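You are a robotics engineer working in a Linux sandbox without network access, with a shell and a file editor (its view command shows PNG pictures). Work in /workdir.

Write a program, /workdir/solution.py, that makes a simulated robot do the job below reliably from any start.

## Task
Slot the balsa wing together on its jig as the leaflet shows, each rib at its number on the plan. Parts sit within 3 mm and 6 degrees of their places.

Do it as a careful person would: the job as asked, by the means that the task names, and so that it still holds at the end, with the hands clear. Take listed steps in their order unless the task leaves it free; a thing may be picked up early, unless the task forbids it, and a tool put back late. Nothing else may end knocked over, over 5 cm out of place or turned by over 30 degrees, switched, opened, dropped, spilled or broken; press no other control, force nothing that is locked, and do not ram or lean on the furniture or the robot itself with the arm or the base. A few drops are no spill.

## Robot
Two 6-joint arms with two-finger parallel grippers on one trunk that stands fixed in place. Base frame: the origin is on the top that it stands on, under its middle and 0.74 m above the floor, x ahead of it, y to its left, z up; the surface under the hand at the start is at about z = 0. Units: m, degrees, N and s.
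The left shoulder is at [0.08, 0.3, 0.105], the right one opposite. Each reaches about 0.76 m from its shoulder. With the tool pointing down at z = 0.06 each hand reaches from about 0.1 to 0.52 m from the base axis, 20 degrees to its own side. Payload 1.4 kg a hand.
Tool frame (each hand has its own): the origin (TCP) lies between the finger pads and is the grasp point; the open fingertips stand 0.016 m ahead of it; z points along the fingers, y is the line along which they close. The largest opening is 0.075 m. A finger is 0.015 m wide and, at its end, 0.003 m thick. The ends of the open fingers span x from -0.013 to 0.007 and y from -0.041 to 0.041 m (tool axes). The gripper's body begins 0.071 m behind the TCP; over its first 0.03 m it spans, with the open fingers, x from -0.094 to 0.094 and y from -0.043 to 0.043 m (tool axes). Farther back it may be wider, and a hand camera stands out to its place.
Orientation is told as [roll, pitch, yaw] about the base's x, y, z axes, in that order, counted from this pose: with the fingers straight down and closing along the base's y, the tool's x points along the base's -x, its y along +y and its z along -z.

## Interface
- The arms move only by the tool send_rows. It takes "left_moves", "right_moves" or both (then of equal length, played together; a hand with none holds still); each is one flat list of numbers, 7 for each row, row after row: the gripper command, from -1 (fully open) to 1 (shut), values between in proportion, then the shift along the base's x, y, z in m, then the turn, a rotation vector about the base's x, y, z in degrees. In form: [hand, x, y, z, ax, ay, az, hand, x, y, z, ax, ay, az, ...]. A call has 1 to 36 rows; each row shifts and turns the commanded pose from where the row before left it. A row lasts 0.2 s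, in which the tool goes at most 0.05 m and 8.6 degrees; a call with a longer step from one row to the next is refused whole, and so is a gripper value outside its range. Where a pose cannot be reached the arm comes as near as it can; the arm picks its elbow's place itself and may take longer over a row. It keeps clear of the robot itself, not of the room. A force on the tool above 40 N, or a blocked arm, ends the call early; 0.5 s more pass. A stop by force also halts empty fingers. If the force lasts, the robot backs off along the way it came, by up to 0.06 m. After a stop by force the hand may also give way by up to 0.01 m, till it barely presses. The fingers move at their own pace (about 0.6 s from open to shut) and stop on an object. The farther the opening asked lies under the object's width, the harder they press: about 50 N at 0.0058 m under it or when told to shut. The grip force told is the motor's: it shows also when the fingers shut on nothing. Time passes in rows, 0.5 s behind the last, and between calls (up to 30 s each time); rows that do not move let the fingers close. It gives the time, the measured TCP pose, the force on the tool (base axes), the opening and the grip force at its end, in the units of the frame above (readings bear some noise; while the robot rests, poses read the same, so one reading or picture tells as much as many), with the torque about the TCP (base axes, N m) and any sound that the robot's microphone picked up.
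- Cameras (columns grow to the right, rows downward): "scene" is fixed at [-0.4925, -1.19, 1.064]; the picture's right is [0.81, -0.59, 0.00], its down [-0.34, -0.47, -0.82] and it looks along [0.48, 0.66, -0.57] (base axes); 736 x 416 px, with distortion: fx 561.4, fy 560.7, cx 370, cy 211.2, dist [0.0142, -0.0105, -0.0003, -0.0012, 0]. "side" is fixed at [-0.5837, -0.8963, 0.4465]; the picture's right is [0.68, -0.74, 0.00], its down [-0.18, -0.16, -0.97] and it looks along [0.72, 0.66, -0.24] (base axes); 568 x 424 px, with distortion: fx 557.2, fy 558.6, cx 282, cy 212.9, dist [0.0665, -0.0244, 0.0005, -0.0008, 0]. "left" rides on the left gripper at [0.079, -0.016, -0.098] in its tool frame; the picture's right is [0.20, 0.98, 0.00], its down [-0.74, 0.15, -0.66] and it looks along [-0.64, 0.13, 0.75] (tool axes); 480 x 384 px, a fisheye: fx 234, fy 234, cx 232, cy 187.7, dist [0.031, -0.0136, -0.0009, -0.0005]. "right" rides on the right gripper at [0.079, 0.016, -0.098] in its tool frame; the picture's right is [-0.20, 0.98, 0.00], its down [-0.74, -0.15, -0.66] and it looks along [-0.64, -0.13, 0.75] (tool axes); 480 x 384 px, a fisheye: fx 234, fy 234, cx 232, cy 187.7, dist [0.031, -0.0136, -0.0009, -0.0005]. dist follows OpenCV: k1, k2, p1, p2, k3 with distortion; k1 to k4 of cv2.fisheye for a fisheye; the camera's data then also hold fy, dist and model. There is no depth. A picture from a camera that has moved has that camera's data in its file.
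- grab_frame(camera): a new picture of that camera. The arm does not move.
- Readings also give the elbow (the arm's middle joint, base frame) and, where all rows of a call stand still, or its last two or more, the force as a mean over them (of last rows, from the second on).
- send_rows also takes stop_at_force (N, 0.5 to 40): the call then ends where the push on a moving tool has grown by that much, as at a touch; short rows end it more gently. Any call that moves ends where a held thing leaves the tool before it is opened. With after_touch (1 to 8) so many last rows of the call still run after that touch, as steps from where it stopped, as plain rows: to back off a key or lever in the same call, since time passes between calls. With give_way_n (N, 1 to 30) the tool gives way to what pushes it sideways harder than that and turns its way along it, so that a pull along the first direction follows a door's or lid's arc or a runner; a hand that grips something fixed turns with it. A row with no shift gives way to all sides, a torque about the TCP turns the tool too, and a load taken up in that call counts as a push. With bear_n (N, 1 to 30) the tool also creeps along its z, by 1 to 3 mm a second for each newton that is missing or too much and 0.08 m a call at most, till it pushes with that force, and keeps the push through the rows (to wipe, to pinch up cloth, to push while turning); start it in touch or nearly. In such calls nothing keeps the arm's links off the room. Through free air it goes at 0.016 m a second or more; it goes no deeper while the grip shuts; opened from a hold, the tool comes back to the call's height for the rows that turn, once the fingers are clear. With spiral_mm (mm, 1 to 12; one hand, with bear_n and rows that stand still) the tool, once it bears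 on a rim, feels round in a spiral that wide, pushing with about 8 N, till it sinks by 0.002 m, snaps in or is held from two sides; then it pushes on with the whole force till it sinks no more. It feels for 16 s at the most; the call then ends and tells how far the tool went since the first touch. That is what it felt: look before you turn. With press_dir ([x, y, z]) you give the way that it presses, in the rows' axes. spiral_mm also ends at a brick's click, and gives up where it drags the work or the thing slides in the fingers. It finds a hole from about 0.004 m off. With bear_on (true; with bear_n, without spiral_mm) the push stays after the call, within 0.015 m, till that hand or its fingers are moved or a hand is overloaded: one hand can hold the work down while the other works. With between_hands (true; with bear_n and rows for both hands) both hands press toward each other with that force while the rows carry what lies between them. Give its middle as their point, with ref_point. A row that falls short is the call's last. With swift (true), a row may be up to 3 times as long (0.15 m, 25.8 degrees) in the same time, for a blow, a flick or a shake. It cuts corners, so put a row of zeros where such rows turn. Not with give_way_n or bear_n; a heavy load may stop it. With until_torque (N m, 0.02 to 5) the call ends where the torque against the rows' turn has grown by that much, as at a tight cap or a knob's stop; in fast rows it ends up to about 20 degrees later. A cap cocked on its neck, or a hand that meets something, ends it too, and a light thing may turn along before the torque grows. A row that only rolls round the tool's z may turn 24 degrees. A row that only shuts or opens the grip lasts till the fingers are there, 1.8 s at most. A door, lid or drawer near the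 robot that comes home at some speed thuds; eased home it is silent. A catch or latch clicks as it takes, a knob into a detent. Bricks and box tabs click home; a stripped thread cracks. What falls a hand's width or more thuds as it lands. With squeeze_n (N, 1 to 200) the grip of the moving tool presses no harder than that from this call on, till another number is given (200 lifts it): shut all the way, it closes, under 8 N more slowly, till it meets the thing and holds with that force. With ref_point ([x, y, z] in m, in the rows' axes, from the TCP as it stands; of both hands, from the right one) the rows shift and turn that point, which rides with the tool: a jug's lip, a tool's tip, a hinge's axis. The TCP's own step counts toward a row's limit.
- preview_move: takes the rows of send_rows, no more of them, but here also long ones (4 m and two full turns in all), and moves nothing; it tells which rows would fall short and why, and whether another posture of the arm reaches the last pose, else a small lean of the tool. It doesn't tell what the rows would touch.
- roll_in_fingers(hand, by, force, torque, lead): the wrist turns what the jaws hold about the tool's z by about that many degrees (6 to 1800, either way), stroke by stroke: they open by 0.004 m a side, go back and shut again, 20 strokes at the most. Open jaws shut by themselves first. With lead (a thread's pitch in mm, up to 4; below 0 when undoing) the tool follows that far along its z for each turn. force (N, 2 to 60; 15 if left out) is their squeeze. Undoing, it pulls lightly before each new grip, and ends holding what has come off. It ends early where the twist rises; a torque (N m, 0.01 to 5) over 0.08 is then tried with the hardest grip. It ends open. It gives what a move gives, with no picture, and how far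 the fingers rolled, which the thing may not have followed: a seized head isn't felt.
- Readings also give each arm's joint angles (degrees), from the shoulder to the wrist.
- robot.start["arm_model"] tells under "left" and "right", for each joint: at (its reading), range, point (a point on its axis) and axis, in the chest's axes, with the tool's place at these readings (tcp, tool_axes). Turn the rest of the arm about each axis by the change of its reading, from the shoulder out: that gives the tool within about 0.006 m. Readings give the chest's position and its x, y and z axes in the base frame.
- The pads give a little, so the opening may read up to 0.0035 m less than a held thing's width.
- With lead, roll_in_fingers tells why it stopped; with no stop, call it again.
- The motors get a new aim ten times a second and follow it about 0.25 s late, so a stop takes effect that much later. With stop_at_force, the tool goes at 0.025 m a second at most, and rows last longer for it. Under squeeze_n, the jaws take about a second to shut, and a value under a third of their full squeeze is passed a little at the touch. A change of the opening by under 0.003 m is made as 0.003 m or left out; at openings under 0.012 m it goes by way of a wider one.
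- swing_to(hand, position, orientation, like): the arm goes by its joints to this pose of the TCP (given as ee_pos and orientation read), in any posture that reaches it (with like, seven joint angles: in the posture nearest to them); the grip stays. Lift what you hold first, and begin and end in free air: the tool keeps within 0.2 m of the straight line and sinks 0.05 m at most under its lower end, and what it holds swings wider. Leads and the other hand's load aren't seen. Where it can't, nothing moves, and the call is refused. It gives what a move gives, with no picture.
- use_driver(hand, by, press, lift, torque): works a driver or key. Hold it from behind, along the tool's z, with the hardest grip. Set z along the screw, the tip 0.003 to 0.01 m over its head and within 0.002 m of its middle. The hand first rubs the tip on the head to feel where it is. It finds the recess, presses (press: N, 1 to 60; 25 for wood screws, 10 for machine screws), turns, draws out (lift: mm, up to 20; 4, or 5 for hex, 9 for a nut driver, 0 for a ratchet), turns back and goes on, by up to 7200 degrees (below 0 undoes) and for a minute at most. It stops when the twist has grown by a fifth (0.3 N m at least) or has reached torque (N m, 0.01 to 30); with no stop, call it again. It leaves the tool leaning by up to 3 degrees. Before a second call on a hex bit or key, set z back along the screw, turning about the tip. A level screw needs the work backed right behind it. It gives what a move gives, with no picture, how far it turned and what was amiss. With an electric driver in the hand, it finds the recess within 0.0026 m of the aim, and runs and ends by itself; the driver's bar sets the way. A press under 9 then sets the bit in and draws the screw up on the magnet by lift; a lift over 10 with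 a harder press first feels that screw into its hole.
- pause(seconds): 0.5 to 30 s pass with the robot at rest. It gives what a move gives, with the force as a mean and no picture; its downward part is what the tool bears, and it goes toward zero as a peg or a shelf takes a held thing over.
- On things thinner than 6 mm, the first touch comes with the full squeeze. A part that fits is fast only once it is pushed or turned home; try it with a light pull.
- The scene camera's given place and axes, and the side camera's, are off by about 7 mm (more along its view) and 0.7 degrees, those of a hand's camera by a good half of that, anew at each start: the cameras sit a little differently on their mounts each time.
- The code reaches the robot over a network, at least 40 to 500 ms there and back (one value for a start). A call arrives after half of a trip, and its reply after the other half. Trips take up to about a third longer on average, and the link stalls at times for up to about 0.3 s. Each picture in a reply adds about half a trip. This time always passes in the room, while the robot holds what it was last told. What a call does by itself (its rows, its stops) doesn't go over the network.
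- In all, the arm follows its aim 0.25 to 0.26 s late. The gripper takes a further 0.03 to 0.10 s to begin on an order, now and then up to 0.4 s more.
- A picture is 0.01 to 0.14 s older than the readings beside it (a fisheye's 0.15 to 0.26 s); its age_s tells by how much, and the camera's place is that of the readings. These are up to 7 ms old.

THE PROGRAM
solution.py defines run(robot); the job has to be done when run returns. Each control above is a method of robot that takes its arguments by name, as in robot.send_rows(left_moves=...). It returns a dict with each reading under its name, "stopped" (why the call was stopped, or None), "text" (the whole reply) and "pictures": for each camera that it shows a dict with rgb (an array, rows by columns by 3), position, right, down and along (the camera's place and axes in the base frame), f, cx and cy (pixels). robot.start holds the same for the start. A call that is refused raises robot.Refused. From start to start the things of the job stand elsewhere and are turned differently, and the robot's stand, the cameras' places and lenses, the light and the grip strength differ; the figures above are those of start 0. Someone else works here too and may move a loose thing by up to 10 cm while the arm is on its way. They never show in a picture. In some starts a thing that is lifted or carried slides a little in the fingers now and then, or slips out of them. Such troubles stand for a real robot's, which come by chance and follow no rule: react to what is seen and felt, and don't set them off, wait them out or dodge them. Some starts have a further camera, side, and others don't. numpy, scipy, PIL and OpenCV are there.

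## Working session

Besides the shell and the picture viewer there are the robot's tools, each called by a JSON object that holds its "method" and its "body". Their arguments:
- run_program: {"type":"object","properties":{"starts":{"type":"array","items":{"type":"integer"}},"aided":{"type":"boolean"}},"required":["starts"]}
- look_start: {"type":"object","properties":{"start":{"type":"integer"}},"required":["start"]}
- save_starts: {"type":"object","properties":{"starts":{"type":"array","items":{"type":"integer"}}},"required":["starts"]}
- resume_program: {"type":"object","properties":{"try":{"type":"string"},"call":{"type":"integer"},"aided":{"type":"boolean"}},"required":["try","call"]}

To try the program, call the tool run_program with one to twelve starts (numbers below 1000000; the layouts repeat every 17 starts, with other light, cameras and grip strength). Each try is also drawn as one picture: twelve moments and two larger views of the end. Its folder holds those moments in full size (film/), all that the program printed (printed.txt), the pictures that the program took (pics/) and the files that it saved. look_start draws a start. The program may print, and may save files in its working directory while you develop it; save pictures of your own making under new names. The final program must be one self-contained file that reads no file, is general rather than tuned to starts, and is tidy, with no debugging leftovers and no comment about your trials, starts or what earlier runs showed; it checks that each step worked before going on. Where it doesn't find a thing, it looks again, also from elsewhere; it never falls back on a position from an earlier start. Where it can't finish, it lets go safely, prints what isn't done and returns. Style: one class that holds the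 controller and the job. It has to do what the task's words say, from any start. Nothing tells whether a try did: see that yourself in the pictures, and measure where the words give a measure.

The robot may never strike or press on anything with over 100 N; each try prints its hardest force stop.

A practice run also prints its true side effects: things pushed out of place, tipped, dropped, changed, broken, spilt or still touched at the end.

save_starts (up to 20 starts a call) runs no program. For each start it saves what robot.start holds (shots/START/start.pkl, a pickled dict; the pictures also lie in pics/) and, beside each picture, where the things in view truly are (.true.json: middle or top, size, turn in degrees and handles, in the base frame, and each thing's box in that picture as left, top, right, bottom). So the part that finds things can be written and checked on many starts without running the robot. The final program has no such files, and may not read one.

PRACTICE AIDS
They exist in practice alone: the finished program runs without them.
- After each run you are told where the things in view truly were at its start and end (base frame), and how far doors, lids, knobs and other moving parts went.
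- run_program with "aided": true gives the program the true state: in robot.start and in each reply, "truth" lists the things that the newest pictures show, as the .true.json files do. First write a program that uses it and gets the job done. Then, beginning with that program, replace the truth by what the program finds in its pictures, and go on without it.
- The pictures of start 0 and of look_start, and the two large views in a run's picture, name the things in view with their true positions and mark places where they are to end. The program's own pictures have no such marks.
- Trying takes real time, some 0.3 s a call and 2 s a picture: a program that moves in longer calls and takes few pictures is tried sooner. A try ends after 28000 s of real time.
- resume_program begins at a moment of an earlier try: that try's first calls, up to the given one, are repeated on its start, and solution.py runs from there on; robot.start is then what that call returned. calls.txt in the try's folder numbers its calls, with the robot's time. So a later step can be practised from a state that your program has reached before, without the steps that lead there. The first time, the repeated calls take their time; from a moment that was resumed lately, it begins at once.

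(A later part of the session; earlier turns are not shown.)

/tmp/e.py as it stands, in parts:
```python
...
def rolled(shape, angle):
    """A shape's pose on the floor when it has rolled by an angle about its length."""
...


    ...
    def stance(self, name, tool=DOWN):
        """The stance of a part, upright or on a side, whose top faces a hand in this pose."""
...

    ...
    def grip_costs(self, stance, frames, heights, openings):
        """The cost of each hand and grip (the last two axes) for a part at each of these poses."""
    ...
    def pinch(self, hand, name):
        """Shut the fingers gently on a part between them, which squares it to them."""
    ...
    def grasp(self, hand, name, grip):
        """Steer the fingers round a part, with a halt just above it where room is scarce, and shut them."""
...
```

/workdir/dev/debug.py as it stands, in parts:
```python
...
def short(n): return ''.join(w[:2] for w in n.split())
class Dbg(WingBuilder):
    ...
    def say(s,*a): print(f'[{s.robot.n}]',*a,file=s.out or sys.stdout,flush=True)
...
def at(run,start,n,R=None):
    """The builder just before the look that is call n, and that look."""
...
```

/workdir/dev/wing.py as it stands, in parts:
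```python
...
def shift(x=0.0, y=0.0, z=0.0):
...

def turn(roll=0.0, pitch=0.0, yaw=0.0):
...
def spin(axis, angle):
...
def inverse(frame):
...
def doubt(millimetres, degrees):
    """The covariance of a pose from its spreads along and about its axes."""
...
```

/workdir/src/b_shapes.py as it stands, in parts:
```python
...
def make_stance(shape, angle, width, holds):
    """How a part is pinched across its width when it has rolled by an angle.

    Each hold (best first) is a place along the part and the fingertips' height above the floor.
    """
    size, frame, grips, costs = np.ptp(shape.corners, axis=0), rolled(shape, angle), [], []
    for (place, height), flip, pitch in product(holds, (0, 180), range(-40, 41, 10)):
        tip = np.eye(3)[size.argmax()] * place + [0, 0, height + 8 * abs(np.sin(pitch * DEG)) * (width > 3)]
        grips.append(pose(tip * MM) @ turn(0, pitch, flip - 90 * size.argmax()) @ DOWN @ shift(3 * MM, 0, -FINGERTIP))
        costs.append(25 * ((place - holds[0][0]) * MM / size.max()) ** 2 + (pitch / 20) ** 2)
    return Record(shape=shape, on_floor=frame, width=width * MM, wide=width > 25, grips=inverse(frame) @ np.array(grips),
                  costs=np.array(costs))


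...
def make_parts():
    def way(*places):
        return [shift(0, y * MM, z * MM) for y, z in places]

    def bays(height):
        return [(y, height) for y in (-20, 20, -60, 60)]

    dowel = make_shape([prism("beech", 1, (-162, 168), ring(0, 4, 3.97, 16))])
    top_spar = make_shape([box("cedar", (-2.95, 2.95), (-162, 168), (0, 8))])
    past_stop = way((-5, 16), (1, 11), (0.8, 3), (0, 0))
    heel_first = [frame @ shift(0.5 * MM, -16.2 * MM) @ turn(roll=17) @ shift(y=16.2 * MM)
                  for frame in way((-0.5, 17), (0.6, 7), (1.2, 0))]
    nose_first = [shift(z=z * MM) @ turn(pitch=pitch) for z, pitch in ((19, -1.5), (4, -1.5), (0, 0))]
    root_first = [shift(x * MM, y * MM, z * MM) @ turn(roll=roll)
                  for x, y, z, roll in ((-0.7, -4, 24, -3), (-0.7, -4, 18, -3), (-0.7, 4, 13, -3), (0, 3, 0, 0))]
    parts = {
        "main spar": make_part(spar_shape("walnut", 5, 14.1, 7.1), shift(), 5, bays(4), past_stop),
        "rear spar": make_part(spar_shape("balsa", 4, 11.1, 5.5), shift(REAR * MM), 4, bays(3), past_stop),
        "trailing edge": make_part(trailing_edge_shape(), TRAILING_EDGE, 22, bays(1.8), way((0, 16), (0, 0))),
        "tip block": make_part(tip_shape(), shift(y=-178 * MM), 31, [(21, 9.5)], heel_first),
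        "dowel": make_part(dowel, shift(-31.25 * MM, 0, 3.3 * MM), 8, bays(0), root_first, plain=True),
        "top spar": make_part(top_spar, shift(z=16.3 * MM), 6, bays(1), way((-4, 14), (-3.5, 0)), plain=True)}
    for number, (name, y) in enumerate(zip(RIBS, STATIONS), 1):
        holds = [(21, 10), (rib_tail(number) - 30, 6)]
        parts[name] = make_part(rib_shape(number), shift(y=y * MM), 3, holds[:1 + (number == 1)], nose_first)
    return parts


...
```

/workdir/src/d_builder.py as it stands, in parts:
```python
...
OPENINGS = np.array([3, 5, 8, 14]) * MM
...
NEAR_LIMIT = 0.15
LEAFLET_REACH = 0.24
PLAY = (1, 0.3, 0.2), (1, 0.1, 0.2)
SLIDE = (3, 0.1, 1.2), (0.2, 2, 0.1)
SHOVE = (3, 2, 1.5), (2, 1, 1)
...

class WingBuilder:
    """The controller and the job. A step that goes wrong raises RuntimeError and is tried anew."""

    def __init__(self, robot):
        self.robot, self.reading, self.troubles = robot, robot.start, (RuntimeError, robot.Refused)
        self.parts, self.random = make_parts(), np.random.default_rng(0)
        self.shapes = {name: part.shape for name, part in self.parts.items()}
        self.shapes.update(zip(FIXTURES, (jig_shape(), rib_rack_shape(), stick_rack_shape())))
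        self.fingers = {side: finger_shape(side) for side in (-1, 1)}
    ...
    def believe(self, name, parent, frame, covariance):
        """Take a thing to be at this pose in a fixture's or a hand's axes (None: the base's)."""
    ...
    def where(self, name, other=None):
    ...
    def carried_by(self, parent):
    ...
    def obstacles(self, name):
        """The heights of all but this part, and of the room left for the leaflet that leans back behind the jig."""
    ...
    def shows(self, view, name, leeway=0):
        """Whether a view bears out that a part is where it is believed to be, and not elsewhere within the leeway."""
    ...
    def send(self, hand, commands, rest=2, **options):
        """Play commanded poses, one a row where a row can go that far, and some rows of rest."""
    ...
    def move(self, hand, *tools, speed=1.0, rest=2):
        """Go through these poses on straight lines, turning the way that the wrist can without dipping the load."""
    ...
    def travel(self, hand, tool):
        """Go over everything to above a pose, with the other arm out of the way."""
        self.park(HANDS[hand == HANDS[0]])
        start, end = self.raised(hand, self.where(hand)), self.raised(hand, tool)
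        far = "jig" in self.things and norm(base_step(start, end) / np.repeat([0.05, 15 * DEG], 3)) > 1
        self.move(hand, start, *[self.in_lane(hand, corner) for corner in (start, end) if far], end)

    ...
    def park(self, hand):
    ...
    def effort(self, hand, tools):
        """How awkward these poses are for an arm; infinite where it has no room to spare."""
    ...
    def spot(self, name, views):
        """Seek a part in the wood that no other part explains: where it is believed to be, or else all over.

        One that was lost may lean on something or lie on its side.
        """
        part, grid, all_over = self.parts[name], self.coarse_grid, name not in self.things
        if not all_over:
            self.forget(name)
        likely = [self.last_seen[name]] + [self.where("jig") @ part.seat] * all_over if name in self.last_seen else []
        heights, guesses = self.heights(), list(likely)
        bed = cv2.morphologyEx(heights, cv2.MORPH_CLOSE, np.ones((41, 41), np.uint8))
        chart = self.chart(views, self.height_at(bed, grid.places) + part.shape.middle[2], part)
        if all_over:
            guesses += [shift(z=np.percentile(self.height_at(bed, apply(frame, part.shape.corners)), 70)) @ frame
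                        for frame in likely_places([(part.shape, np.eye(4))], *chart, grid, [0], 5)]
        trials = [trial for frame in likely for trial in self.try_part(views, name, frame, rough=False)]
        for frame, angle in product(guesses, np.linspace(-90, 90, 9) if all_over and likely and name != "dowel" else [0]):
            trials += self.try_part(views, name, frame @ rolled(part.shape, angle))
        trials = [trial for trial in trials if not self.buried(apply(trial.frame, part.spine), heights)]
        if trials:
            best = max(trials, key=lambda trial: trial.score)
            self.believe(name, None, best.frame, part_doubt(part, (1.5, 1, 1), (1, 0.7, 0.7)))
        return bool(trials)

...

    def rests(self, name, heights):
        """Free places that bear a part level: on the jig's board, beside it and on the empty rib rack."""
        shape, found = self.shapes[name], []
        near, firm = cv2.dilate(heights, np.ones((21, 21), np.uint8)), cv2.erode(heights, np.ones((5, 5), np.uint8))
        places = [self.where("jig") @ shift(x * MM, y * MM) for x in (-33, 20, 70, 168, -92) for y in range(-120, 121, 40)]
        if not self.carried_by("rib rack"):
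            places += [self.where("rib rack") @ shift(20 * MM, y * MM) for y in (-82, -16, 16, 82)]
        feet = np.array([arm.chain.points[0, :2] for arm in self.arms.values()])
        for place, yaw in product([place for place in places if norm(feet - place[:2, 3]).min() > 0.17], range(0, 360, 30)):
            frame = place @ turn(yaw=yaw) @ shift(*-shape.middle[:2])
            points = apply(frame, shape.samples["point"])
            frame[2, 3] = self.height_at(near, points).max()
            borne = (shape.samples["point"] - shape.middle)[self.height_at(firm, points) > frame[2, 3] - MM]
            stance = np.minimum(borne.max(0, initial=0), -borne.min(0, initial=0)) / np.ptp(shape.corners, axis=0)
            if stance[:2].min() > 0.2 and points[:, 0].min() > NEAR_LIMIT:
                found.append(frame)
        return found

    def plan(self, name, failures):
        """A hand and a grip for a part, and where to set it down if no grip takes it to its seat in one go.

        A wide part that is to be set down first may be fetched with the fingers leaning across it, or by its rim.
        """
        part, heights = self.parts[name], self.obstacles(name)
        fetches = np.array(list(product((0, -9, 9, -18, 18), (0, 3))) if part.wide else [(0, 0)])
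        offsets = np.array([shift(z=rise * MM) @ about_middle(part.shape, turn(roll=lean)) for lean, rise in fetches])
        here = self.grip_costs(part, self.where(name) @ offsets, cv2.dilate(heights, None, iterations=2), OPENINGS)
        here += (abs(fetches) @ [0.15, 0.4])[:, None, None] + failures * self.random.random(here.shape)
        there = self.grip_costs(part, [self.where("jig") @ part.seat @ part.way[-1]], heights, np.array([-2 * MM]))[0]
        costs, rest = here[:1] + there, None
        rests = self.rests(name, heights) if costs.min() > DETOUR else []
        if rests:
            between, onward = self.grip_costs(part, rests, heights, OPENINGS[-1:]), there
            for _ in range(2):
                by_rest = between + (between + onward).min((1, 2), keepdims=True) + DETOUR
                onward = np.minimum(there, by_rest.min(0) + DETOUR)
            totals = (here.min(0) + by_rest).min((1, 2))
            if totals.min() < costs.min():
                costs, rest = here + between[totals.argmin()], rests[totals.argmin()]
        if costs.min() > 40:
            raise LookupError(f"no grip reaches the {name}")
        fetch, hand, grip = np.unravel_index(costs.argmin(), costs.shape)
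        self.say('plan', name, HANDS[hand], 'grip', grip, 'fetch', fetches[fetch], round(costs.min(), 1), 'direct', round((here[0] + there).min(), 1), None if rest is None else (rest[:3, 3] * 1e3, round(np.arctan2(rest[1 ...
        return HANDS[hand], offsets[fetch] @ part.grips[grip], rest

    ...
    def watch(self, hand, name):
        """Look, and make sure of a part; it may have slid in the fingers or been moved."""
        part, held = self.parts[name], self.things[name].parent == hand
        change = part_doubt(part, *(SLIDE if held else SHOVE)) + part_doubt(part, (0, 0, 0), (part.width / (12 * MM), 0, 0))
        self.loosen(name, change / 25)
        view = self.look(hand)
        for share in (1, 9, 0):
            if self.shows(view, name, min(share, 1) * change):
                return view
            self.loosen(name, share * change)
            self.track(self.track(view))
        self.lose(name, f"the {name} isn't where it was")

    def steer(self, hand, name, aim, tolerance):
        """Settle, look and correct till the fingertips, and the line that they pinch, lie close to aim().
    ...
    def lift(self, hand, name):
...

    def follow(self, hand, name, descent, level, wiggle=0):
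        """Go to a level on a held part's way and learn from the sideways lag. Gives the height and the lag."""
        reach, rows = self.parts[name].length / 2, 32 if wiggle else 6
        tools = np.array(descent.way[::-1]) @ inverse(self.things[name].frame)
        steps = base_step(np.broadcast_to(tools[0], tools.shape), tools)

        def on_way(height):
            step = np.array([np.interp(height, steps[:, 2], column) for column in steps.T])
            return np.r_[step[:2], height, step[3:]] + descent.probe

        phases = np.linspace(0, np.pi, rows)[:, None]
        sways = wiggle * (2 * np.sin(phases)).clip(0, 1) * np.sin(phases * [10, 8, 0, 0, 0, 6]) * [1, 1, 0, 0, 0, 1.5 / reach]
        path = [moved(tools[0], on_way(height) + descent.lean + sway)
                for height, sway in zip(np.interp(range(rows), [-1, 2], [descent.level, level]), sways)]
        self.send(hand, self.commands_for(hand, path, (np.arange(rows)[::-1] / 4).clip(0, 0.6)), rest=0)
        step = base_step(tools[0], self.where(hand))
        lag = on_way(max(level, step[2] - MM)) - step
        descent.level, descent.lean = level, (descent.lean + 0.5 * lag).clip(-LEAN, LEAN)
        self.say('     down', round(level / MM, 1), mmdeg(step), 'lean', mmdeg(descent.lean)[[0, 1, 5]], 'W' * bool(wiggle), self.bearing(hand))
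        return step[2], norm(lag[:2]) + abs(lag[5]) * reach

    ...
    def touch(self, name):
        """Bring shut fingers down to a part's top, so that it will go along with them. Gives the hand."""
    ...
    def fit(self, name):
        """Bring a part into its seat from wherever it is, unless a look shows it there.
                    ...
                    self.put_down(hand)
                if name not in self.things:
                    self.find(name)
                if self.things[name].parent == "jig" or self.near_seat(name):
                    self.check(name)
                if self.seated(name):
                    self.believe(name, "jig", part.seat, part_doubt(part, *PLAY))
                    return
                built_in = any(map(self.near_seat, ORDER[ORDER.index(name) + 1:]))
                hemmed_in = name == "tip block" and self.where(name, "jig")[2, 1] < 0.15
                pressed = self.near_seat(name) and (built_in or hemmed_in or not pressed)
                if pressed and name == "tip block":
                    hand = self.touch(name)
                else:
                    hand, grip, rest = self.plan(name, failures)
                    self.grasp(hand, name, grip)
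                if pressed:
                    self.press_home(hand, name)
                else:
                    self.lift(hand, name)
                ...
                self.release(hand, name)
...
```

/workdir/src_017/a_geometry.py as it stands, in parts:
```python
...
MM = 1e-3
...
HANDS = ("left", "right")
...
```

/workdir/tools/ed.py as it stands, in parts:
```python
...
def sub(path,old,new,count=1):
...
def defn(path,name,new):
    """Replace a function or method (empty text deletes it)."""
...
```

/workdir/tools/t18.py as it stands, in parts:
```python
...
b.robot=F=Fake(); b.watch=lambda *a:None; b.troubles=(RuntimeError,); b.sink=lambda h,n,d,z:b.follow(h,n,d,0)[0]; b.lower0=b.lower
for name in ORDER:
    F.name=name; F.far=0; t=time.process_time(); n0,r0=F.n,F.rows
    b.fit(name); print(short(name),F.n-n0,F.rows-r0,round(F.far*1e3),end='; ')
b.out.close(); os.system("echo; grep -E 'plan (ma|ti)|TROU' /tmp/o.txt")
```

```bash
cd /workdir && python - <<'P'
import sys; sys.path.insert(0,'tools')
from ed import *
sub(D,'''    def follow(self, hand, name, descent''','''    def plan_handover(self, name):
        """For a part on its side: the hand that picks it up, the other one, the grips of both and the pose between them."""
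        part, side, heights, options = self.parts[name], self.stance(name), self.obstacles(name), []
        here = self.grip_costs(side, [self.where(name)], cv2.dilate(heights, None, iterations=2), OPENINGS)[0]
        there = self.seat_costs(part, heights).clip(max=10) + part.costs
        for yaw, (giver, taker) in product((0, 180), ((0, 1), (1, 0))):
            meeting = MEETING @ turn(yaw=yaw + 90 * part.across) @ spin(part.along, side.roll / 2) @ shift(*-part.shape.middle)
            gives, takes = meeting @ side.grips, meeting @ part.grips
            apart = (taker - giver) * np.subtract.outer(*((tools @ shift(-8 * MM))[:, 1, 3] for tools in (gives, takes)))
            costs = np.add.outer(here[giver] + self.effort(HANDS[giver], gives), there[taker] + self.effort(HANDS[taker], takes))
            costs = np.where(apart > 35 * MM, costs - 20 * apart, np.inf)
            give, take = np.unravel_index(costs.argmin(), costs.shape)
            options.append((costs.min(), HANDS[giver], HANDS[taker], side.grips[give], part.grips[take], meeting))
            self.say('handover', yaw, HANDS[giver], give, take, costs.min(), here[giver][give], there[taker][take], apart[give, take])
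        cost, *choice = min(options, key=lambda option: option[0])
        if cost > 50:
            raise LookupError(f"no grip reaches the {name} as it lies")
        return choice

    def stand_up(self, name):
        """Pick up a part that lies on its side and pass it to the other hand, which takes it by its top. Gives that hand."""
        giver, taker, give, take, meeting = self.plan_handover(name)

        def way_in(hand, tool):
            near = tool @ shift(z=-50 * MM)
            return shift(y=0.2 if hand == HANDS[0] else -0.2) @ near, near

        self.grasp(giver, name, give)
        self.lift(giver, name)
        self.travel(giver, meeting @ give)
        self.steer(giver, name, lambda: meeting @ inverse(self.things[name].frame), 5 * MM)
        try:
            self.arms[taker].gap = self.parts[name].width + 2 * OPENINGS[-1]
            self.move(taker, *way_in(taker, meeting @ take))
            for back, tolerance in ((25 * MM, 4 * MM), (0, 2 * MM)):
                self.steer(taker, name, lambda: self.where(name) @ take @ shift(z=-back), tolerance)
            self.pinch(taker, name)
        finally:
            free = giver if self.carried_by(taker) else taker
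            self.arms[free].gap = self.stance(name, self.where(free)).width + OPENINGS[-1]
            self.send(free, [], rest=4)
            self.move(free, *way_in(free, self.where(free))[::-1], speed=0.5)
        return taker

    def follow(self, hand, name, descent''')
sub(D,'''    def rests(self, name, heights):''','''    def seat_costs(self, part, heights):
        return self.grip_costs(part, [self.where("jig") @ part.seat @ part.way[-1]], heights, np.array([-2 * MM]))[0]

    def rests(self, name, heights):''')
sub(D,'''        there = self.grip_costs(part, [self.where("jig") @ part.seat @ part.way[-1]], heights, np.array([-2 * MM]))[0]
''','''        there = self.seat_costs(part, heights)
''')
sub(D,'''LEAFLET_REACH = 0.24
''','''LEAFLET_REACH = 0.24
MEETING = shift(0.27, 0, 0.11)
''')
sub(D,'''            if self.shows(view, name, min(share, 1) * change):
                return view''','''            if name in self.carried_by(other(hand)) or self.shows(view, name, min(share, 1) * change):
                return view''')
sub(D,'''self.park(HANDS[hand == HANDS[0]])''','''self.park(other(hand))''')
sub(D,'''                if pressed and name == "tip block":
                    hand = self.touch(name)
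                else:
                    hand, grip, rest = self.plan(name, failures)
                    self.grasp(hand, name, grip)
                if pressed:''','''                if self.stance(name) is not part:
                    hand, rest, pressed = self.stand_up(name), None, False
                elif pressed and name == "tip block":
                    hand = self.touch(name)
                else:
                    hand, grip, rest = self.plan(name, failures)
                    self.grasp(hand, name, grip)
                if pressed:''')
sub(D,'''if all_over and likely and name != "dowel" else [0]''','''if all_over and likely and part.sides else [0]''')
sub(D,'''class WingBuilder:''','''def other(hand):
    return HANDS[hand == HANDS[0]]


class WingBuilder:''')
sub(B,'''    return Record(shape=shape, on_floor=frame, width=width * MM, wide=width > 25, grips=inverse(frame) @ np.array(grips),
                  costs=np.array(costs))''','''    return Record(shape=shape, roll=angle, on_floor=frame, width=width * MM, wide=width > 25,
                  grips=inverse(frame) @ np.array(grips), costs=np.array(costs))''')
sub(B,'''nose_first)
    return parts''','''nose_first)
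    parts["dowel"].sides = []
    return parts''')
P
grep -n "\bother\b" src/*.py | grep -v '"""' | head -20; ./mk; cat tools/t25.py
```

```text
src/c_vision.py:376:        steps = [own_step(frame, other) for other in best]
src/d_builder.py:24:def other(hand):
src/d_builder.py:53:        for one, other in product(HANDS, HANDS):
src/d_builder.py:54:            self.covariance[self.blocks[f"{one} foot"], self.blocks[f"{other} foot"]] += doubt((30, 30, 0), (0, 0, 6))
src/d_builder.py:99:    def relate(self, name, other):
src/d_builder.py:100:        (frame, slopes), (origin, origin_slopes) = self.locate(name), self.locate(other)
src/d_builder.py:104:    def where(self, name, other=None):
src/d_builder.py:105:        return self.relate(name, other)[0]
src/d_builder.py:312:        self.park(other(hand))
src/d_builder.py:613:            if name in self.carried_by(other(hand)) or self.shows(view, name, min(share, 1) * change):
# dry run of the handling code with an ideal robot and no vision
import sys,re; sys.path[:0]=['/workdir/dev','/workdir/tools']
from debug import *
run,st,n=int(sys.argv[1]),sys.argv[2],int(sys.argv[3])
R=Replay(run,st); b,h,_=at(0,0,n,R); b.out=open('/tmp/o.txt','w')
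for nm in ('tip block','main spar'):
    x,y,_=apply(b.where(nm,'jig'),b.shapes[nm].corners).T; b.far_limit=max(b.far_limit,*(x+.02)*(abs(y)<.19))
print('far',round(b.far_limit,3))
class Fake:
    Refused=ValueError; n=0; truth={}; rows=0
    def __init__(s): s.cmd={h:b.arms[h].command.copy() for h in HANDS}; s.r=dict(b.reading); s.r['text']=''; s.far=0
    def dump(s,e): pass
    def send_rows(s,**a):
        s.n+=1
        for h in HANDS:
            for r in np.array(a.get(h+'_moves',[])).reshape(-1,7):
                assert norm(r[1:4])<=.05 and norm(r[4:])<=8.6 and abs(r[0])<=1,r
                s.cmd[h]=moved(s.cmd[h],r[1:]*np.repeat([1,DEG],3)); s.rows+=1
                T=b.where(None,'jig')@b.where(h+' foot')@forward(b.arms[h].chain,backward(b.arms[h].chain,s.cmd[h])[0]+b.arms[h].offset)[0]
                P=apply(T,np.vstack([GRIPPER_BODY,[0,0,.016]]+[apply(b.things[n].frame,b.shapes[n].corners) for n in b.carried_by(h)])); P=P[abs(P[:,1])<.22]
                if len(P): s.far=max(s.far,(P[:,0]-P[:,2]/2).max())
                s.r[h+'_finger_gap']=(1-r[0])/2*.075 if r[0]<1 else b.parts[s.name].width-.0005
            s.r[h+'_ee_pos']=s.cmd[h][:3,3]; s.r[h+'_orientation']=Rotation.from_matrix((s.cmd[h]@DOWN)[:3,:3]).as_euler('xyz',degrees=True); s.r[h+'_contact_force']=[0,0,0]
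        return dict(s.r)
b.robot=F=Fake(); b.watch=lambda *a:None; b.troubles=(RuntimeError,); b.sink=lambda h,n,d,z:b.follow(h,n,d,0)[0]; b.lower0=b.lower
for name in ORDER[:13]:
    F.name=name; F.far=0; t=time.process_time(); n0,r0=F.n,F.rows
    b.fit(name); print(short(name),F.n-n0,F.rows-r0,round(F.far*1e3),end='; ')
print()
for name in ('tip block','rib 9','trailing edge'):
    p=b.parts[name]; F.name=name
    b.believe(name,'jig',shift(z=6*MM)@p.seat@about_middle(p.shape,spin(p.along,8)),doubt(.5,.3))
    n0=F.n; b.say('=====',name)
    b.fit(name); print(name,F.n-n0)
b.out.close(); os.system("sed -n '/=====/,$p' /tmp/o.txt | cut -c1-160")
```

```bash
cd /workdir && sed -i 's/^def other(hand)/def other_hand(hand)/; s/(other(hand))/(other_hand(hand))/' src/d_builder.py && ./mk && python - <<'P'
s=open('tools/t18.py').read()
s=s[:s.index('for name in ORDER:')]
s=s.replace("b.parts[s.name].width-.0005","b.stance(s.name,b.where(h)).width-.0005")
s+='''for name in ORDER:
    F.name=name; F.far=0; t=time.process_time(); n0,r0=F.n,F.rows
    if name in ('main spar','rear spar','rib 3','tip block','top spar'):
        b.believe(name,None,b.where(name)@rolled(b.shapes[name],float(sys.argv[4])),doubt(.5,.3)); b.say('=====',name)
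    try: b.fit(name)
    except LookupError as e: print(e); b.believe(name,'jig',b.parts[name].seat,doubt(.5,.3))
    print(short(name),F.n-n0,F.rows-r0,round(F.far*1e3),end='; ')
b.out.close(); os.system("echo; grep -E '=====|handover|TROU' /tmp/o.txt")
'''
open('tools/t26.py','w').write(s)
P
python tools/t26.py 14 2 55 90; python tools/t26.py 14 10 70 -90
```

```text
[0] ===== main spar
[0] handover 0 left 0 0 inf inf 14.0 0.0
[0] handover 0 right 48 0 7.294056091122892 0.29499719504628175 6.0 0.04430871161699958
[0] handover 180 left 27 58 15.004368779814202 2.720652857019956 11.359977560370254 0.04145437953938974
[0] handover 180 right 0 0 inf inf 6.0 3.469446951953614e-18
[16] TROUBLE the left arm doesn't reach where the main spar needs it
[40] handover 0 left 0 0 inf 6.464204859859825 14.0 0.0
[40] handover 0 right 49 0 10.726193645776275 3.670048108147471 6.0 0.04145437953938974
[40] handover 180 left 0 0 inf 6.464204859859825 14.0 -3.469446951953614e-18
[40] handover 180 right 0 0 inf inf 6.0 3.469446951953614e-18
[55] TROUBLE the left arm doesn't reach where the main spar needs it
[79] handover 0 left 0 0 inf 6.4641823996993715 14.0 0.0
[79] handover 0 right 49 0 10.726147938777896 3.6700024011490906 6.0 0.04145437953938974
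[79] handover 180 left 0 0 inf 6.4641823996993715 14.0 -3.469446951953614e-18
[79] handover 180 right 0 0 inf inf 6.0 3.469446951953614e-18
[94] TROUBLE the left arm doesn't reach where the main spar needs it
[118] handover 0 left 0 0 inf 6.464182399656426 14.0 0.0
[118] handover 0 right 49 0 10.72614793871326 3.6700024010844547 6.0 0.04145437953938974
[118] handover 180 left 0 0 inf 6.464182399656426 14.0 -3.469446951953614e-18
[118] handover 180 right 0 0 inf inf 6.0 3.469446951953614e-18
[133] TROUBLE the left arm doesn't reach where the main spar needs it
[157] handover 0 left 0 0 inf 6.464182399656375 14.0 0.0
[157] handover 0 right 49 0 10.72614793871324 3.670002401084434 6.0 0.04145437953938974
[157] handover 180 left 0 0 inf 6.464182399656375 14.0 -3.469446951953614e-18
[157] handover 180 right 0 0 inf inf 6.0 3.469446951953614e-18
[172] TROUBLE the left arm doesn't reach where the main spar needs it
[196] handover 0 left 0 0 inf 6.4641823996564405 14.0 0.0
[196] handover 0 right 49 0 10.726147938713211 3.6700024010844063 6.0 0.04145437953938974
[196] handover 180 left 0 0 inf 6.4641823996564405 14.0 -3.469446951953614e-18
[196] handover 180 right 0 0 inf inf 6.0 3.469446951953614e-18
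[211] TROUBLE the left arm doesn't reach where the main spar needs it
[235] handover 0 left 0 0 inf 6.46418239965667 14.0 0.0
[235] handover 0 right 49 0 10.72614793871343 3.670002401084625 6.0 0.04145437953938974
[235] handover 180 left 0 0 inf 6.46418239965667 14.0 -3.469446951953614e-18
[235] handover 180 right 0 0 inf inf 6.0 3.469446951953614e-18
[250] TROUBLE the left arm doesn't reach where the main spar needs it
[274] handover 0 left 0 0 inf 6.464182399657003 14.0 0.0
[274] handover 0 right 49 0 10.7261479387137 3.6700024010848953 6.0 0.04145437953938974
[274] handover 180 left 0 0 inf 6.464182399657003 14.0 -3.469446951953614e-18
[274] handover 180 right 0 0 inf inf 6.0 3.469446951953614e-18
[289] TROUBLE the left arm doesn't reach where the main spar needs it
[313] handover 0 left 0 0 inf 6.464182399656787 14.0 0.0
[313] handover 0 right 49 0 10.726147938713462 3.670002401084656 6.0 0.04145437953938974
[313] handover 180 left 0 0 inf 6.464182399656787 14.0 -3.469446951953614e-18
[313] handover 180 right 0 0 inf inf 6.0 3.469446951953614e-18
[328] TROUBLE the left arm doesn't reach where the main spar needs it
[352] handover 0 left 0 0 inf 6.464182399656885 14.0 0.0
[352] handover 0 right 49 0 10.726147938713506 3.670002401084701 6.0 0.04145437953938974
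[352] handover 180 left 0 0 inf 6.464182399656885 14.0 -3.469446951953614e-18
[352] handover 180 right 0 0 inf inf 6.0 3.469446951953614e-18
[367] TROUBLE the left arm doesn't reach where the main spar needs it
[391] handover 0 left 0 0 inf 6.464182399656999 14.0 0.0
[391] handover 0 right 49 0 10.726147938713622 3.670002401084816 6.0 0.04145437953938974
[391] handover 180 left 0 0 inf 6.464182399656999 14.0 -3.469446951953614e-18
[391] handover 180 right 0 0 inf inf 6.0 3.469446951953614e-18
[406] TROUBLE the left arm doesn't reach where the main spar needs it
[430] handover 0 left 0 0 inf 6.464182399657169 14.0 0.0
[430] handover 0 right 49 0 10.726147938713767 3.6700024010849615 6.0 0.04145437953938974
[430] handover 180 left 0 0 inf 6.464182399657169 14.0 -3.469446951953614e-18
[430] handover 180 right 0 0 inf inf 6.0 3.469446951953614e-18
[445] TROUBLE the left arm doesn't reach where the main spar needs it
[453] ===== rear spar
[453] handover 0 left 0 0 inf 7.747777027583098 14.0 0.0
[453] handover 0 right 0 0 inf inf 14.0 -0.0
[453] handover 180 left 0 0 inf 7.747777027583098 14.0 -3.469446951953614e-18
[453] handover 180 right 0 0 inf inf 14.0 3.469446951953614e-18
[558] ===== rib 3
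[558] handover 0 left 0 0 inf inf 6.69372905796709 -0.03899999999999999
[558] handover 0 right 6 9 60.225210483550626 45.28697433557982 14.0 0.03528359414224949
[558] handover 180 left 0 0 inf inf 6.69372905796709 0.03899999999999999
[558] handover 180 right 0 0 inf inf 6.0 -0.03899999999999999
[704] ===== tip block
[704] handover 0 left 0 0 inf inf 6.0 -0.03899999999999999
[704] handover 0 right 0 0 inf inf 14.0 0.03899999999999999
[704] handover 180 left 0 0 inf inf 6.0 0.03899999999999999
[704] handover 180 right 0 0 inf inf 14.0 -0.03899999999999999
[726] ===== top spar
[726] handover 0 left 0 0 inf 2.0 14.0 0.0
[726] handover 0 right 0 0 inf inf 6.0 -0.0
[726] handover 180 left 0 0 inf 2.0 14.0 -6.938893903907228e-18
[726] handover 180 right 0 0 inf inf 6.0 6.938893903907228e-18
far 0.155
the left arm doesn't reach where the main spar needs it
the left arm doesn't reach where the main spar needs it
the left arm doesn't reach where the main spar needs it
the left arm doesn't reach where the main spar needs it
the left arm doesn't reach where the main spar needs it
the left arm doesn't reach where the main spar needs it
the left arm doesn't reach where the main spar needs it
the left arm doesn't reach where the main spar needs it
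the left arm doesn't reach where the main spar needs it
the left arm doesn't reach where the main spar needs it
the left arm doesn't reach where the main spar needs it
the left arm doesn't reach where the main spar needs it
the main spar doesn't go into its seat
masp 453 3429 258; no grip reaches the rear spar as it lies
resp 0 0 0; tred 21 176 159; ri1 42 335 124; ri2 42 348 95; no grip reaches the rib 3 as it lies
ri3 0 0 0; ri4 21 164 86; ri5 21 173 93; ri6 41 326 77; ri7 21 176 72; ri8 21 175 150; ri9 21 173 70; no grip reaches the tip block as it lies
tibl 0 0 0; do 22 172 165; no grip reaches the top spar as it lies
tosp 0 0 0; 
[0] ===== main spar
[0] handover 0 left 0 49 2.5333351614783615 2.6372778069748986 0.5099915851388451 0.04145437953938974
[0] handover 0 right 9 22 2.457023762262571 2.6325637288787203 0.5099915851388451 0.04145437953938974
[0] handover 180 left 0 0 inf 2.6372778069748986 14.0 3.469446951953614e-18
[0] handover 180 right 0 0 inf inf 6.0 -3.469446951953614e-18
[35] ===== rear spar
[35] handover 0 left 0 49 7.651191840095077 7.72978861517315 0.5099915851388451 0.04145437953938974
[35] handover 0 right 0 0 inf inf 14.0 -0.0
[35] handover 180 left 0 0 inf 7.72978861517315 14.0 3.469446951953614e-18
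[35] handover 180 right 0 0 inf inf 14.0 -3.469446951953614e-18
[133] ===== rib 3
[133] handover 0 left 0 0 inf inf 6.0 -0.03900000000000001
[133] handover 0 right 0 13 159.6133802310726 148.97162771338807 10.0 0.040454379539389754
[133] handover 180 left 0 0 inf inf 6.0 0.03900000000000001
[133] handover 180 right 0 0 inf 148.97162771338807 6.0 -0.03900000000000001
[279] ===== tip block
[279] handover 0 left 0 0 inf inf 6.0 -0.03900000000000002
[279] handover 0 right 0 13 12.244457244513503 2.0 10.0 0.040454379539389754
[279] handover 180 left 0 0 inf inf 6.0 0.03900000000000002
[279] handover 180 right 0 0 inf 2.0 14.0 -0.03900000000000002
[304] TROUBLE the left arm doesn't reach where the tip block needs it
[309] TROUBLE the left arm doesn't reach where the tip block needs it
[313] TROUBLE the left arm doesn't reach where the tip block needs it
[376] ===== top spar
[376] handover 0 left 0 49 1.8209923979105576 2.0 0.5509641873278237 0.04145437953938974
[376] handover 0 right 0 0 inf inf 6.0 -0.0
[376] handover 180 left 0 0 inf 2.0 14.0 6.938893903907228e-18
[376] handover 180 right 0 0 inf inf 6.0 -6.938893903907228e-18
far 0.155
masp 35 276 123; resp 35 278 188; tred 21 146 159; ri1 21 157 139; ri2 21 173 95; no grip reaches the rib 3 as it lies
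ri3 0 0 0; ri4 21 173 86; ri5 21 173 85; ri6 41 319 77; ri7 21 176 73; ri8 21 175 149; ri9 21 173 70; the left arm doesn't reach where the tip block needs it
tibl 75 596 124; do 22 156 166; tosp 36 299 160; 
```

```bash
cd /workdir && cat > tools/t27.py <<'P'
import sys; sys.path[:0]=['/workdir/dev','/workdir/tools']
from debug import *
b,h,_=at(14,'2',55)
p=b.parts['top spar']; side=p.sides[1]
for x,z in ((.27,.11),(.27,.2),(.33,.16),(.22,.11)):
  print('x,z',x,z)
  for giver,taker in ((0,1),(1,0)):
    for share in (.25,.5,.75):
        row=[]
        for yaw in range(0,360,15):
            m=shift(x,0,z)@turn(yaw=yaw)@spin(1,side.roll*share)@shift(*-p.shape.middle)
            g,t=m@side.grips,m@p.grips
            ap=abs(np.subtract.outer(*((T@shift(-8*MM))[:,1,3] for T in (side.grips,p.grips))))
            body=(taker-giver)*np.subtract.outer(*((T@shift(z=-.1))[:,1,3] for T in (g,t)))
            c=np.add.outer(b.effort(HANDS[giver],g)+side.costs,b.effort(HANDS[taker],t)+p.costs)
            c=np.where((ap>.035)&(body>.08),c,np.inf); row.append('%4.0f'%c.min() if c.min()<99 else '   .')
        print(HANDS[giver][0],share,''.join(row))
P
python tools/t27.py
```

```text
x,z 0.27 0.11
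l 0.25    3   6   .   .   .   .   .   .   .   .   .   .   .   5   3   1   0   0   0   0   0   1   1   1
l 0.5    .   .   .   .   .   .   .   .   .   .   .   .   8   3   1   1   0   0   0   0   0   1   1   3
l 0.75    .   .   .   .   .   .   .   .   .   .   .   5   3   1   1   1   0   0   0   0   0   1   3   6
r 0.25    3   1   1   1   0   0   0   0   0   1   3   5   .   .   .   .   .   .   .   .   .   .   .   5
r 0.5    6   3   1   1   0   0   0   0   0   1   1   3   .   .   .   .   .   .   .   .   .   .   .   .
r 0.75    .   4   3   1   0   0   0   0   0   1   1   1   3   5   .   .   .   .   .   .   .   .   .   .
x,z 0.27 0.2
l 0.25    8   .   .   .   .   .   .   .   .   .   .   .   .   7   3   1   0   0   1   1   1   1   3   4
l 0.5    .   .   .   .   .   .   .   .   .   .   .   .   .   5   3   1   1   0   0   0   1   1   3   6
l 0.75    .   .   .   .   .   .   .   .   .   .   .   .   8   4   3   1   1   1   1   0   1   2   5   .
r 0.25    6   4   3   2   1   1   1   0   1   1   4   .   .   .   .   .   .   .   .   .   .   .   .   .
r 0.5    .   4   3   1   1   0   0   0   1   1   3   5   .   .   .   .   .   .   .   .   .   .   .   .
r 0.75    .   5   3   1   1   0   1   1   1   1   3   4   7   .   .   .   .   .   .   .   .   .   .   .
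x,z 0.33 0.16
l 0.25    7   .   .   .   .   .   .   .   .   .   .   .   .   .   4   1   1   0   0   1   1   1   3   4
l 0.5    .   .   .   .   .   .   .   .   .   .   .   .   .   6   3   1   1   0   0   0   1   1   3   8
l 0.75    .   .   .   .   .   .   .   .   .   .   .   .   .   4   3   1   1   1   0   0   1   3   4   .
r 0.25    .   4   3   1   1   1   1   0   1   3   4   .   .   .   .   .   .   .   .   .   .   .   .   .
r 0.5    .   5   3   1   1   0   0   0   1   1   3   7   .   .   .   .   .   .   .   .   .   .   .   .
r 0.75    .   .   4   1   1   0   0   1   1   1   3   4   .   .   .   .   .   .   .   .   .   .   .   .
x,z 0.22 0.11
l 0.25    2   4  10   .   .   .   .   .   .   .   .   .   .   4   1   1   0   0   0   0   0   0   1   1
l 0.5    6   .   .   .   .   .   .   .   .   .   .   .   4   3   1   0   0   0   0   0   0   1   1   3
l 0.75    .   .   .   .   .   .   .   .   .   .  10   5   2   1   1   1   0   0   0   0   0   1   3   5
r 0.25    2   1   1   1   0   0   0   0   0   1   2   4   .   .   .   .   .   .   .   .   .   .   8   4
r 0.5    4   3   1   0   0   0   0   0   0   1   1   3   4   .   .   .   .   .   .   .   .   .   .   .
r 0.75    .   4   1   1   0   0   0   0   0   0   1   1   2   4   8   .   .   .   .   .   .   .   .   .
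```

```bash
cd /workdir && python - <<'P'
import sys; sys.path.insert(0,'tools')
from ed import *
defn(D,'plan_handover','''    def plan_handover(self, name):
        """For a part on its side: the hand that picks it up, its grip, the other's grip and the part's pose between them."""
        part, side, options = self.parts[name], self.stance(name), []
        here = self.grip_costs(side, [self.where(name)], cv2.dilate(self.obstacles(name), None, iterations=2), OPENINGS)[0]
        apart = abs(np.subtract.outer(*((stance.grips @ shift(-8 * MM))[:, part.along, 3] for stance in (side, part))))
        crowding = np.where(apart > 35 * MM, (4 - apart / (20 * MM)).clip(0), np.inf)
        for yaw in (0, 180):
            meeting = MEETING @ turn(yaw=yaw + 90 * part.along) @ spin(part.along, side.roll / 2) @ shift(*-part.shape.middle)
            giver = int((meeting @ side.grips)[0, 1, 2] > 0)
            costs = crowding + np.add.outer(self.effort(HANDS[giver], meeting @ side.grips) + here[giver],
                                            self.effort(HANDS[1 - giver], meeting @ part.grips) + part.costs)
            give, take = np.unravel_index(costs.argmin(), costs.shape)
            options.append((costs.min(), HANDS[giver], side.grips[give], part.grips[take], meeting))
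            self.say('handover', yaw, HANDS[giver], give, take, round(costs.min(), 1), round(here[giver][give], 1), round(apart[give, take], 3))
        cost, *choice = min(options, key=lambda option: option[0])
        if cost > 40:
            raise LookupError(f"no grip reaches the {name} as it lies")
        return choice
''')
defn(D,'stand_up','''    def stand_up(self, name):
        """Pick up a part that lies on its side and pass it to the other hand, which takes it by its top."""
        giver, give, take, meeting = self.plan_handover(name)
        taker = other_hand(giver)
        self.grasp(giver, name, give)
        self.lift(giver, name)
        self.travel(giver, meeting @ give)
        self.steer(giver, name, lambda: meeting @ inverse(self.things[name].frame), 5 * MM)
        try:
            self.arms[taker].gap = self.parts[name].width + 2 * OPENINGS[-1]
            self.move(taker, meeting @ take @ shift(z=-0.12), meeting @ take @ shift(z=-0.04))
            for back, tolerance in ((25 * MM, 4 * MM), (0, 2 * MM)):
                self.steer(taker, name, lambda: self.where(name) @ take @ shift(z=-back), tolerance)
            self.pinch(taker, name)
        finally:
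            free = giver if self.carried_by(taker) else taker
            self.arms[free].gap = self.stance(name, self.where(free)).width + OPENINGS[-1]
            self.send(free, [], rest=4)
            self.move(free, self.where(free) @ shift(z=-0.12), speed=0.3)
''')
defn(D,'seat_costs','')
sub(D,'''        there = self.seat_costs(part, heights)
''','''        there = self.grip_costs(part, [self.where("jig") @ part.seat @ part.way[-1]], heights, np.array([-2 * MM]))[0]
''')
sub(D,'''                if self.stance(name) is not part:
                    hand, rest, pressed = self.stand_up(name), None, False
                elif pressed and name == "tip block":''','''                if pressed and name == "tip block":''')
sub(D,'''                built_in = any(''','''                if self.stance(name) is not part:
                    self.stand_up(name)
                    continue
                built_in = any(''')
P
./mk; sed -i "s/'rib 3',//" tools/t26.py; python tools/t26.py 14 2 55 90; python tools/t26.py 14 10 70 -90;  python tools/t26.py 14 16 55 -90
```

```text
[0] ===== main spar
[0] handover 0 right 0 0 inf inf 0.0
[0] handover 180 left 31 49 0.5 0.2 0.08
[58] ===== rear spar
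[58] handover 0 right 0 0 inf inf 0.0
[58] handover 180 left 0 0 inf 7.7 0.0
[350] ===== tip block
[350] handover 0 left 0 0 inf inf 0.039
[350] handover 180 right 0 0 inf inf 0.039
[372] ===== top spar
[372] handover 0 right 0 0 inf inf 0.0
[372] handover 180 left 0 0 inf 2.0 0.0
far 0.155
masp 58 395 182; no grip reaches the rear spar as it lies
resp 0 0 0; tred 20 151 159; ri1 42 335 124; ri2 42 348 95; ri3 42 344 91; ri4 21 164 86; ri5 21 173 93; ri6 41 326 77; ri7 21 176 72; ri8 21 175 150; ri9 21 173 70; no grip reaches the tip block as it lies
tibl 0 0 0; do 22 172 165; no grip reaches the top spar as it lies
tosp 0 0 0; 
[0] ===== main spar
[0] handover 0 left 22 40 0.5 0.2 0.08
[0] handover 180 right 31 49 0.5 0.2 0.08
[59] ===== rear spar
[59] handover 0 left 22 40 0.5 0.2 0.08
[59] handover 180 right 0 0 inf inf 0.0
[386] ===== tip block
[386] handover 0 right 2 4 2.4 0.6 0.045
[386] handover 180 left 0 0 inf inf 0.039
[486] ===== top spar
[486] handover 0 left 22 40 0.6 0.2 0.08
[486] handover 180 right 0 0 inf inf 0.0
far 0.155
masp 59 422 175; resp 77 509 174; tred 21 146 159; ri1 21 157 139; ri2 21 173 95; ri3 41 318 90; ri4 21 176 86; ri5 21 173 85; ri6 41 319 77; ri7 21 176 73; ri8 21 175 149; ri9 21 173 70; tibl 78 580 101; do 22 156 166; tosp 58 392 152; 
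[0] ===== main spar
[0] handover 0 left 22 40 0.5 0.2 0.08
[0] handover 180 right 49 31 0.5 0.2 0.08
[78] ===== rear spar
[78] handover 0 left 22 40 0.5 0.2 0.08
[78] handover 180 right 0 0 inf inf 0.0
[448] ===== tip block
[448] handover 0 right 0 0 inf inf 0.039
[448] handover 180 left 0 0 inf 14.4 0.039
[470] ===== top spar
[470] handover 0 left 22 40 0.6 0.2 0.08
[470] handover 180 right 0 0 inf inf 0.0
far 0.194
masp 78 551 188; resp 78 565 209; tred 20 132 194; ri1 42 337 122; ri2 42 344 95; ri3 42 340 91; ri4 21 165 86; ri5 21 171 92; ri6 41 315 88; ri7 21 174 72; ri8 21 171 149; ri9 21 171 70; no grip reaches the tip block as it lies
tibl 0 0 0; do 22 178 197; tosp 59 383 181; 
```

```bash
cd /workdir && cat > tools/t27.py <<'P'
import sys; sys.path[:0]=['/workdir/dev','/workdir/tools']
from debug import *
b,h,_=at(14,'2',55)
p=b.parts['top spar']; side=p.sides[1]
flip=(np.arange(72)//9)%2
for x,y,z in ((.32,0,.17),(.32,.1,.17),(.32,-.1,.17),(.27,0,.12)):
  print('x,y,z',x,y,z)
  for f in (0,1):
    giver,taker=0,1
    for share in (0,.25,.5,.75,1):
        row=[]
        for yaw in range(0,360,15):
            m=shift(x,y,z)@turn(yaw=yaw)@spin(1,side.roll*share)@shift(*-p.shape.middle)
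            g,t=m@side.grips,m@p.grips
            ap=abs(np.subtract.outer(*((T@shift(-8*MM))[:,1,3] for T in (side.grips,p.grips))))
            body=(taker-giver)*np.subtract.outer(*((T@shift(z=-.1))[:,1,3] for T in (g,t)))
            c=np.add.outer(b.effort(HANDS[giver],g)+side.costs+1e3*(flip!=f),b.effort(HANDS[taker],t)+p.costs)
            c=np.where((ap>.035)&(body>.08),c,np.inf); row.append('%4.0f'%c.min() if c.min()<99 else '   .')
        print(f,'%.2f'%share,''.join(row))
P
python tools/t27.py
```

```text
x,y,z 0.32 0 0.17
0 0.00    3   4   .   .   .   .   .   .   .   .   .   .   .   .  11   .   7   3   2   1   1   1   1   1
0 0.25    .   .   .   .   .   .   .   .   .   .   .   .   .   .   .   .   .   3   1   1   1   1   3   4
0 0.50    .   .   .   .   .   .   .   .   .   .   .   .   .   .   .   .   .   .   2   0   1   1   3   8
0 0.75    .   .   .   .   .   .   .   .   .   .   .   .   .   .   .   .   .   .   3   0   1   3   4   .
0 1.00    .   .   .   .   .   .   .   .   .   .   .   4   .   .   .   .   .   .   3   5   .   .   .   .
1 0.00    3   4   .   .   .   .   .   .   .   .   .   .   .   .  11   .   7   3   2   1   1   1   1   1
1 0.25    .   .   .   .   .   .   .   .   .   .   .   .   .   .   4   1   1   0   0   1   1   1   3   5
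1 0.50    .   .   .   .   .   .   .   .   .   .   .   .   .   5   3   1   1   0   0   0   1   1   4  11
1 0.75    .   .   .   .   .   .   .   .   .   .   .   .   .   4   3   1   1   1   0   0   1   3   4   .
1 1.00    .   .   .   .   .   .   .   .   .   .   .   5   3   2   1   1   2   3   4   7   .   .   .   .
x,y,z 0.32 0.1 0.17
0 0.00    3   4   9   .   .   .   .   .   .   .   .   .   .   .   .   .   .   8   3   3   3   3   2   2
0 0.25    7   .   .   .   .   .   .   .   .   .   .   .   .   .   .   .   .   .   3   1   1   1   2   3
0 0.50    .   .   .   .   .   .   .   .   .   .   .   .   .   .   .   .   .   .   5   1   1   1   3   4
0 0.75    .   .   .   .   .   .   .   .   .   .   .   .   .   .   .   .   .   .   6   1   0   1   3   .
0 1.00    .   .   .   .   .   .   .   .   .   .   .   6   3   .   .   .   .   .   6   3   5   .   .   .
1 0.00    3   4   .   .   .   .   .   .   .   .   .   .   .   .   .   .   .   8   3   3   2   2   4   2
1 0.25    8   .   .   .   .   .   .   .   .   .   .   .   .   .   6   3   1   1   0   1   1   1   2   3
1 0.50    .   .   .   .   .   .   .   .   .   .   .   .   .   .   4   3   1   1   0   0   1   1   3   5
1 0.75    .   .   .   .   .   .   .   .   .   .   .   .   .   5   3   2   1   1   1   0   0   1   3   .
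1 1.00    .   .   .   .   .   .   .   .   .   .   .   8   3   2   1   1   1   1   2   3   6   .   .   .
x,y,z 0.32 -0.1 0.17
0 0.00    3   7   .   .   .   .   .   .   .   .   .   .   .  13   .   6   3   2   1   1   1   1   1   2
0 0.25    .   .   .   .   .   .   .   .   .   .   .   .   .   .   .   .   6   2   1   1   1   2   3   5
0 0.50    .   .   .   .   .   .   .   .   .   .   .   .   .   .   .   .   .   7   1   1   1   3   5   .
0 0.75    .   .   .   .   .   .   .   .   .   .   .   .   .   .   .   .   .   .   2   1   3   5   .   .
0 1.00    .   .   .   .   .   .   .   .   .   .   .   .   .   .   .   .   .   .   6   .   .   .   .   .
1 0.00    3   7   .   .   .   .   .   .   .   .   .   .   .   .   .   7   3   2   1   1   1   1   1   2
1 0.25    .   .   .   .   .   .   .   .   .   .   .   .   .   5   3   1   0   0   1   1   1   2   3   7
1 0.50    .   .   .   .   .   .   .   .   .   .   .   .   .   4   3   1   1   0   0   1   1   3   7   .
1 0.75    .   .   .   .   .   .   .   .   .   .   .   .   .   4   3   1   1   1   1   1   3   5   .   .
1 1.00    .   .   .   .   .   .   .   .   .   .   .   5   3   3   4   3   3   4   .   .   .   .   .   .
x,y,z 0.27 0 0.12
0 0.00    1   3   6   .   .   .   .   .   .   .   .   .   .   .   8   5   3   2   2   4   2   2   1   1
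0 0.25    3   6   .   .   .   .   .   .   .   .   .   .   .   .   .   .   .   2   0   0   0   1   1   1
0 0.50    .   .   .   .   .   .   .   .   .   .   .   .   .   .   .   .   .   5   1   0   0   1   1   4
0 0.75    .   .   .   .   .   .   .   .   .   .   .   5   .   .   .   .   .   .   1   0   0   1   3   6
0 1.00    .   .   .   .   .   .   .   .   .   .   6   3   .   .   .   .   .   .   3   4   .   9  10   .
1 0.00    1   3   6   .   .   .   .   .   .   .   .   .   .   .   6   4   3   1   1   1   3   3   2   1
1 0.25    8   .   .   .   .   .   .   .   .   .   .   .   .   5   3   1   0   0   0   0   0   1   1   3
1 0.50    .   .   .   .   .   .   .   .   .   .   .   .   .   3   1   1   0   0   0   0   0   1   2   7
1 0.75    .   .   .   .   .   .   .   .   .   .   .   8   3   2   1   1   0   0   0   0   0   1   4   .
1 1.00    .   .   .   .   .   .   .   .   .   .   6   3   1   1   2   4   5   4   3   5   .   8  10   .
```

```bash
cd /workdir && python - <<'P'
import sys; sys.path.insert(0,'tools')
from ed import *
sub(D,'''        for yaw in (0, 180):
            meeting''','''        for yaw in (-30, 30, 150, 210):
            meeting''')
sub(D,'''giver = int((meeting @ side.grips)[0, 1, 2] > 0)''','''giver = int(meeting[1, 2] > 0)''')
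sub(D,'MEETING = shift(0.27, 0, 0.11)','MEETING = shift(0.3, 0, 0.14)')
P
./mk; (python tools/t26.py 14 2 55 90; python tools/t26.py 14 10 70 90;  python tools/t26.py 14 16 55 -90) | grep -v "inf "
```

```text
[0] ===== main spar
[0] handover -30 right 29 39 1.5 0.8 0.081
[0] handover 150 left 49 31 0.5 0.2 0.08
[0] handover 210 left 31 49 0.7 0.2 0.08
[58] ===== rear spar
[58] handover 210 left 21 48 1.1 0.3 0.076
[408] ===== tip block
[430] ===== top spar
[430] handover 210 left 39 30 0.9 0.3 0.084
far 0.155
masp 58 403 193; resp 58 405 182; tred 20 150 159; ri1 42 335 124; ri2 42 348 95; ri3 42 344 91; ri4 21 164 86; ri5 21 173 93; ri6 41 326 77; ri7 21 176 72; ri8 21 175 150; ri9 21 173 70; no grip reaches the tip block as it lies
tibl 0 0 0; do 22 172 165; tosp 59 430 134; 
[0] ===== main spar
[0] handover -30 right 67 4 0.7 0.7 0.09
[0] handover 210 left 39 31 0.7 0.4 0.087
[57] ===== rear spar
[57] handover 210 left 21 49 1.0 0.3 0.073
[364] ===== tip block
[364] handover 150 right 2 12 3.1 0.6 0.038
[444] ===== top spar
[444] handover 210 left 40 31 0.6 0.2 0.09
far 0.155
masp 57 417 175; resp 57 394 181; tred 21 146 159; ri1 21 157 139; ri2 21 173 95; ri3 41 318 90; ri4 21 176 86; ri5 21 173 85; ri6 41 319 77; ri7 21 176 73; ri8 21 175 149; ri9 21 173 70; tibl 58 436 104; do 22 156 166; tosp 58 420 134; 
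[0] ===== main spar
[0] handover -30 left 21 40 0.6 0.3 0.083
[0] handover 30 left 40 22 0.5 0.2 0.08
[0] handover 150 right 48 30 0.9 0.3 0.08
[0] handover 210 right 49 31 0.5 0.2 0.08
[78] ===== rear spar
[78] handover -30 left 21 40 0.6 0.3 0.083
[78] handover 30 left 58 4 0.9 0.7 0.08
[448] ===== tip block
[448] handover -30 right 11 3 2.8 0.6 0.04
[448] handover 210 left 2 12 5.2 0.9 0.038
[548] ===== top spar
[548] handover -30 left 21 40 0.7 0.3 0.083
[548] handover 30 left 39 22 0.8 0.3 0.077
far 0.194
masp 78 551 188; resp 78 566 212; tred 20 132 194; ri1 42 337 122; ri2 42 344 95; ri3 42 340 91; ri4 21 165 86; ri5 21 171 92; ri6 41 315 88; ri7 21 174 72; ri8 21 171 149; ri9 21 171 70; tibl 78 559 170; do 22 178 197; tosp 59 385 191; 
```

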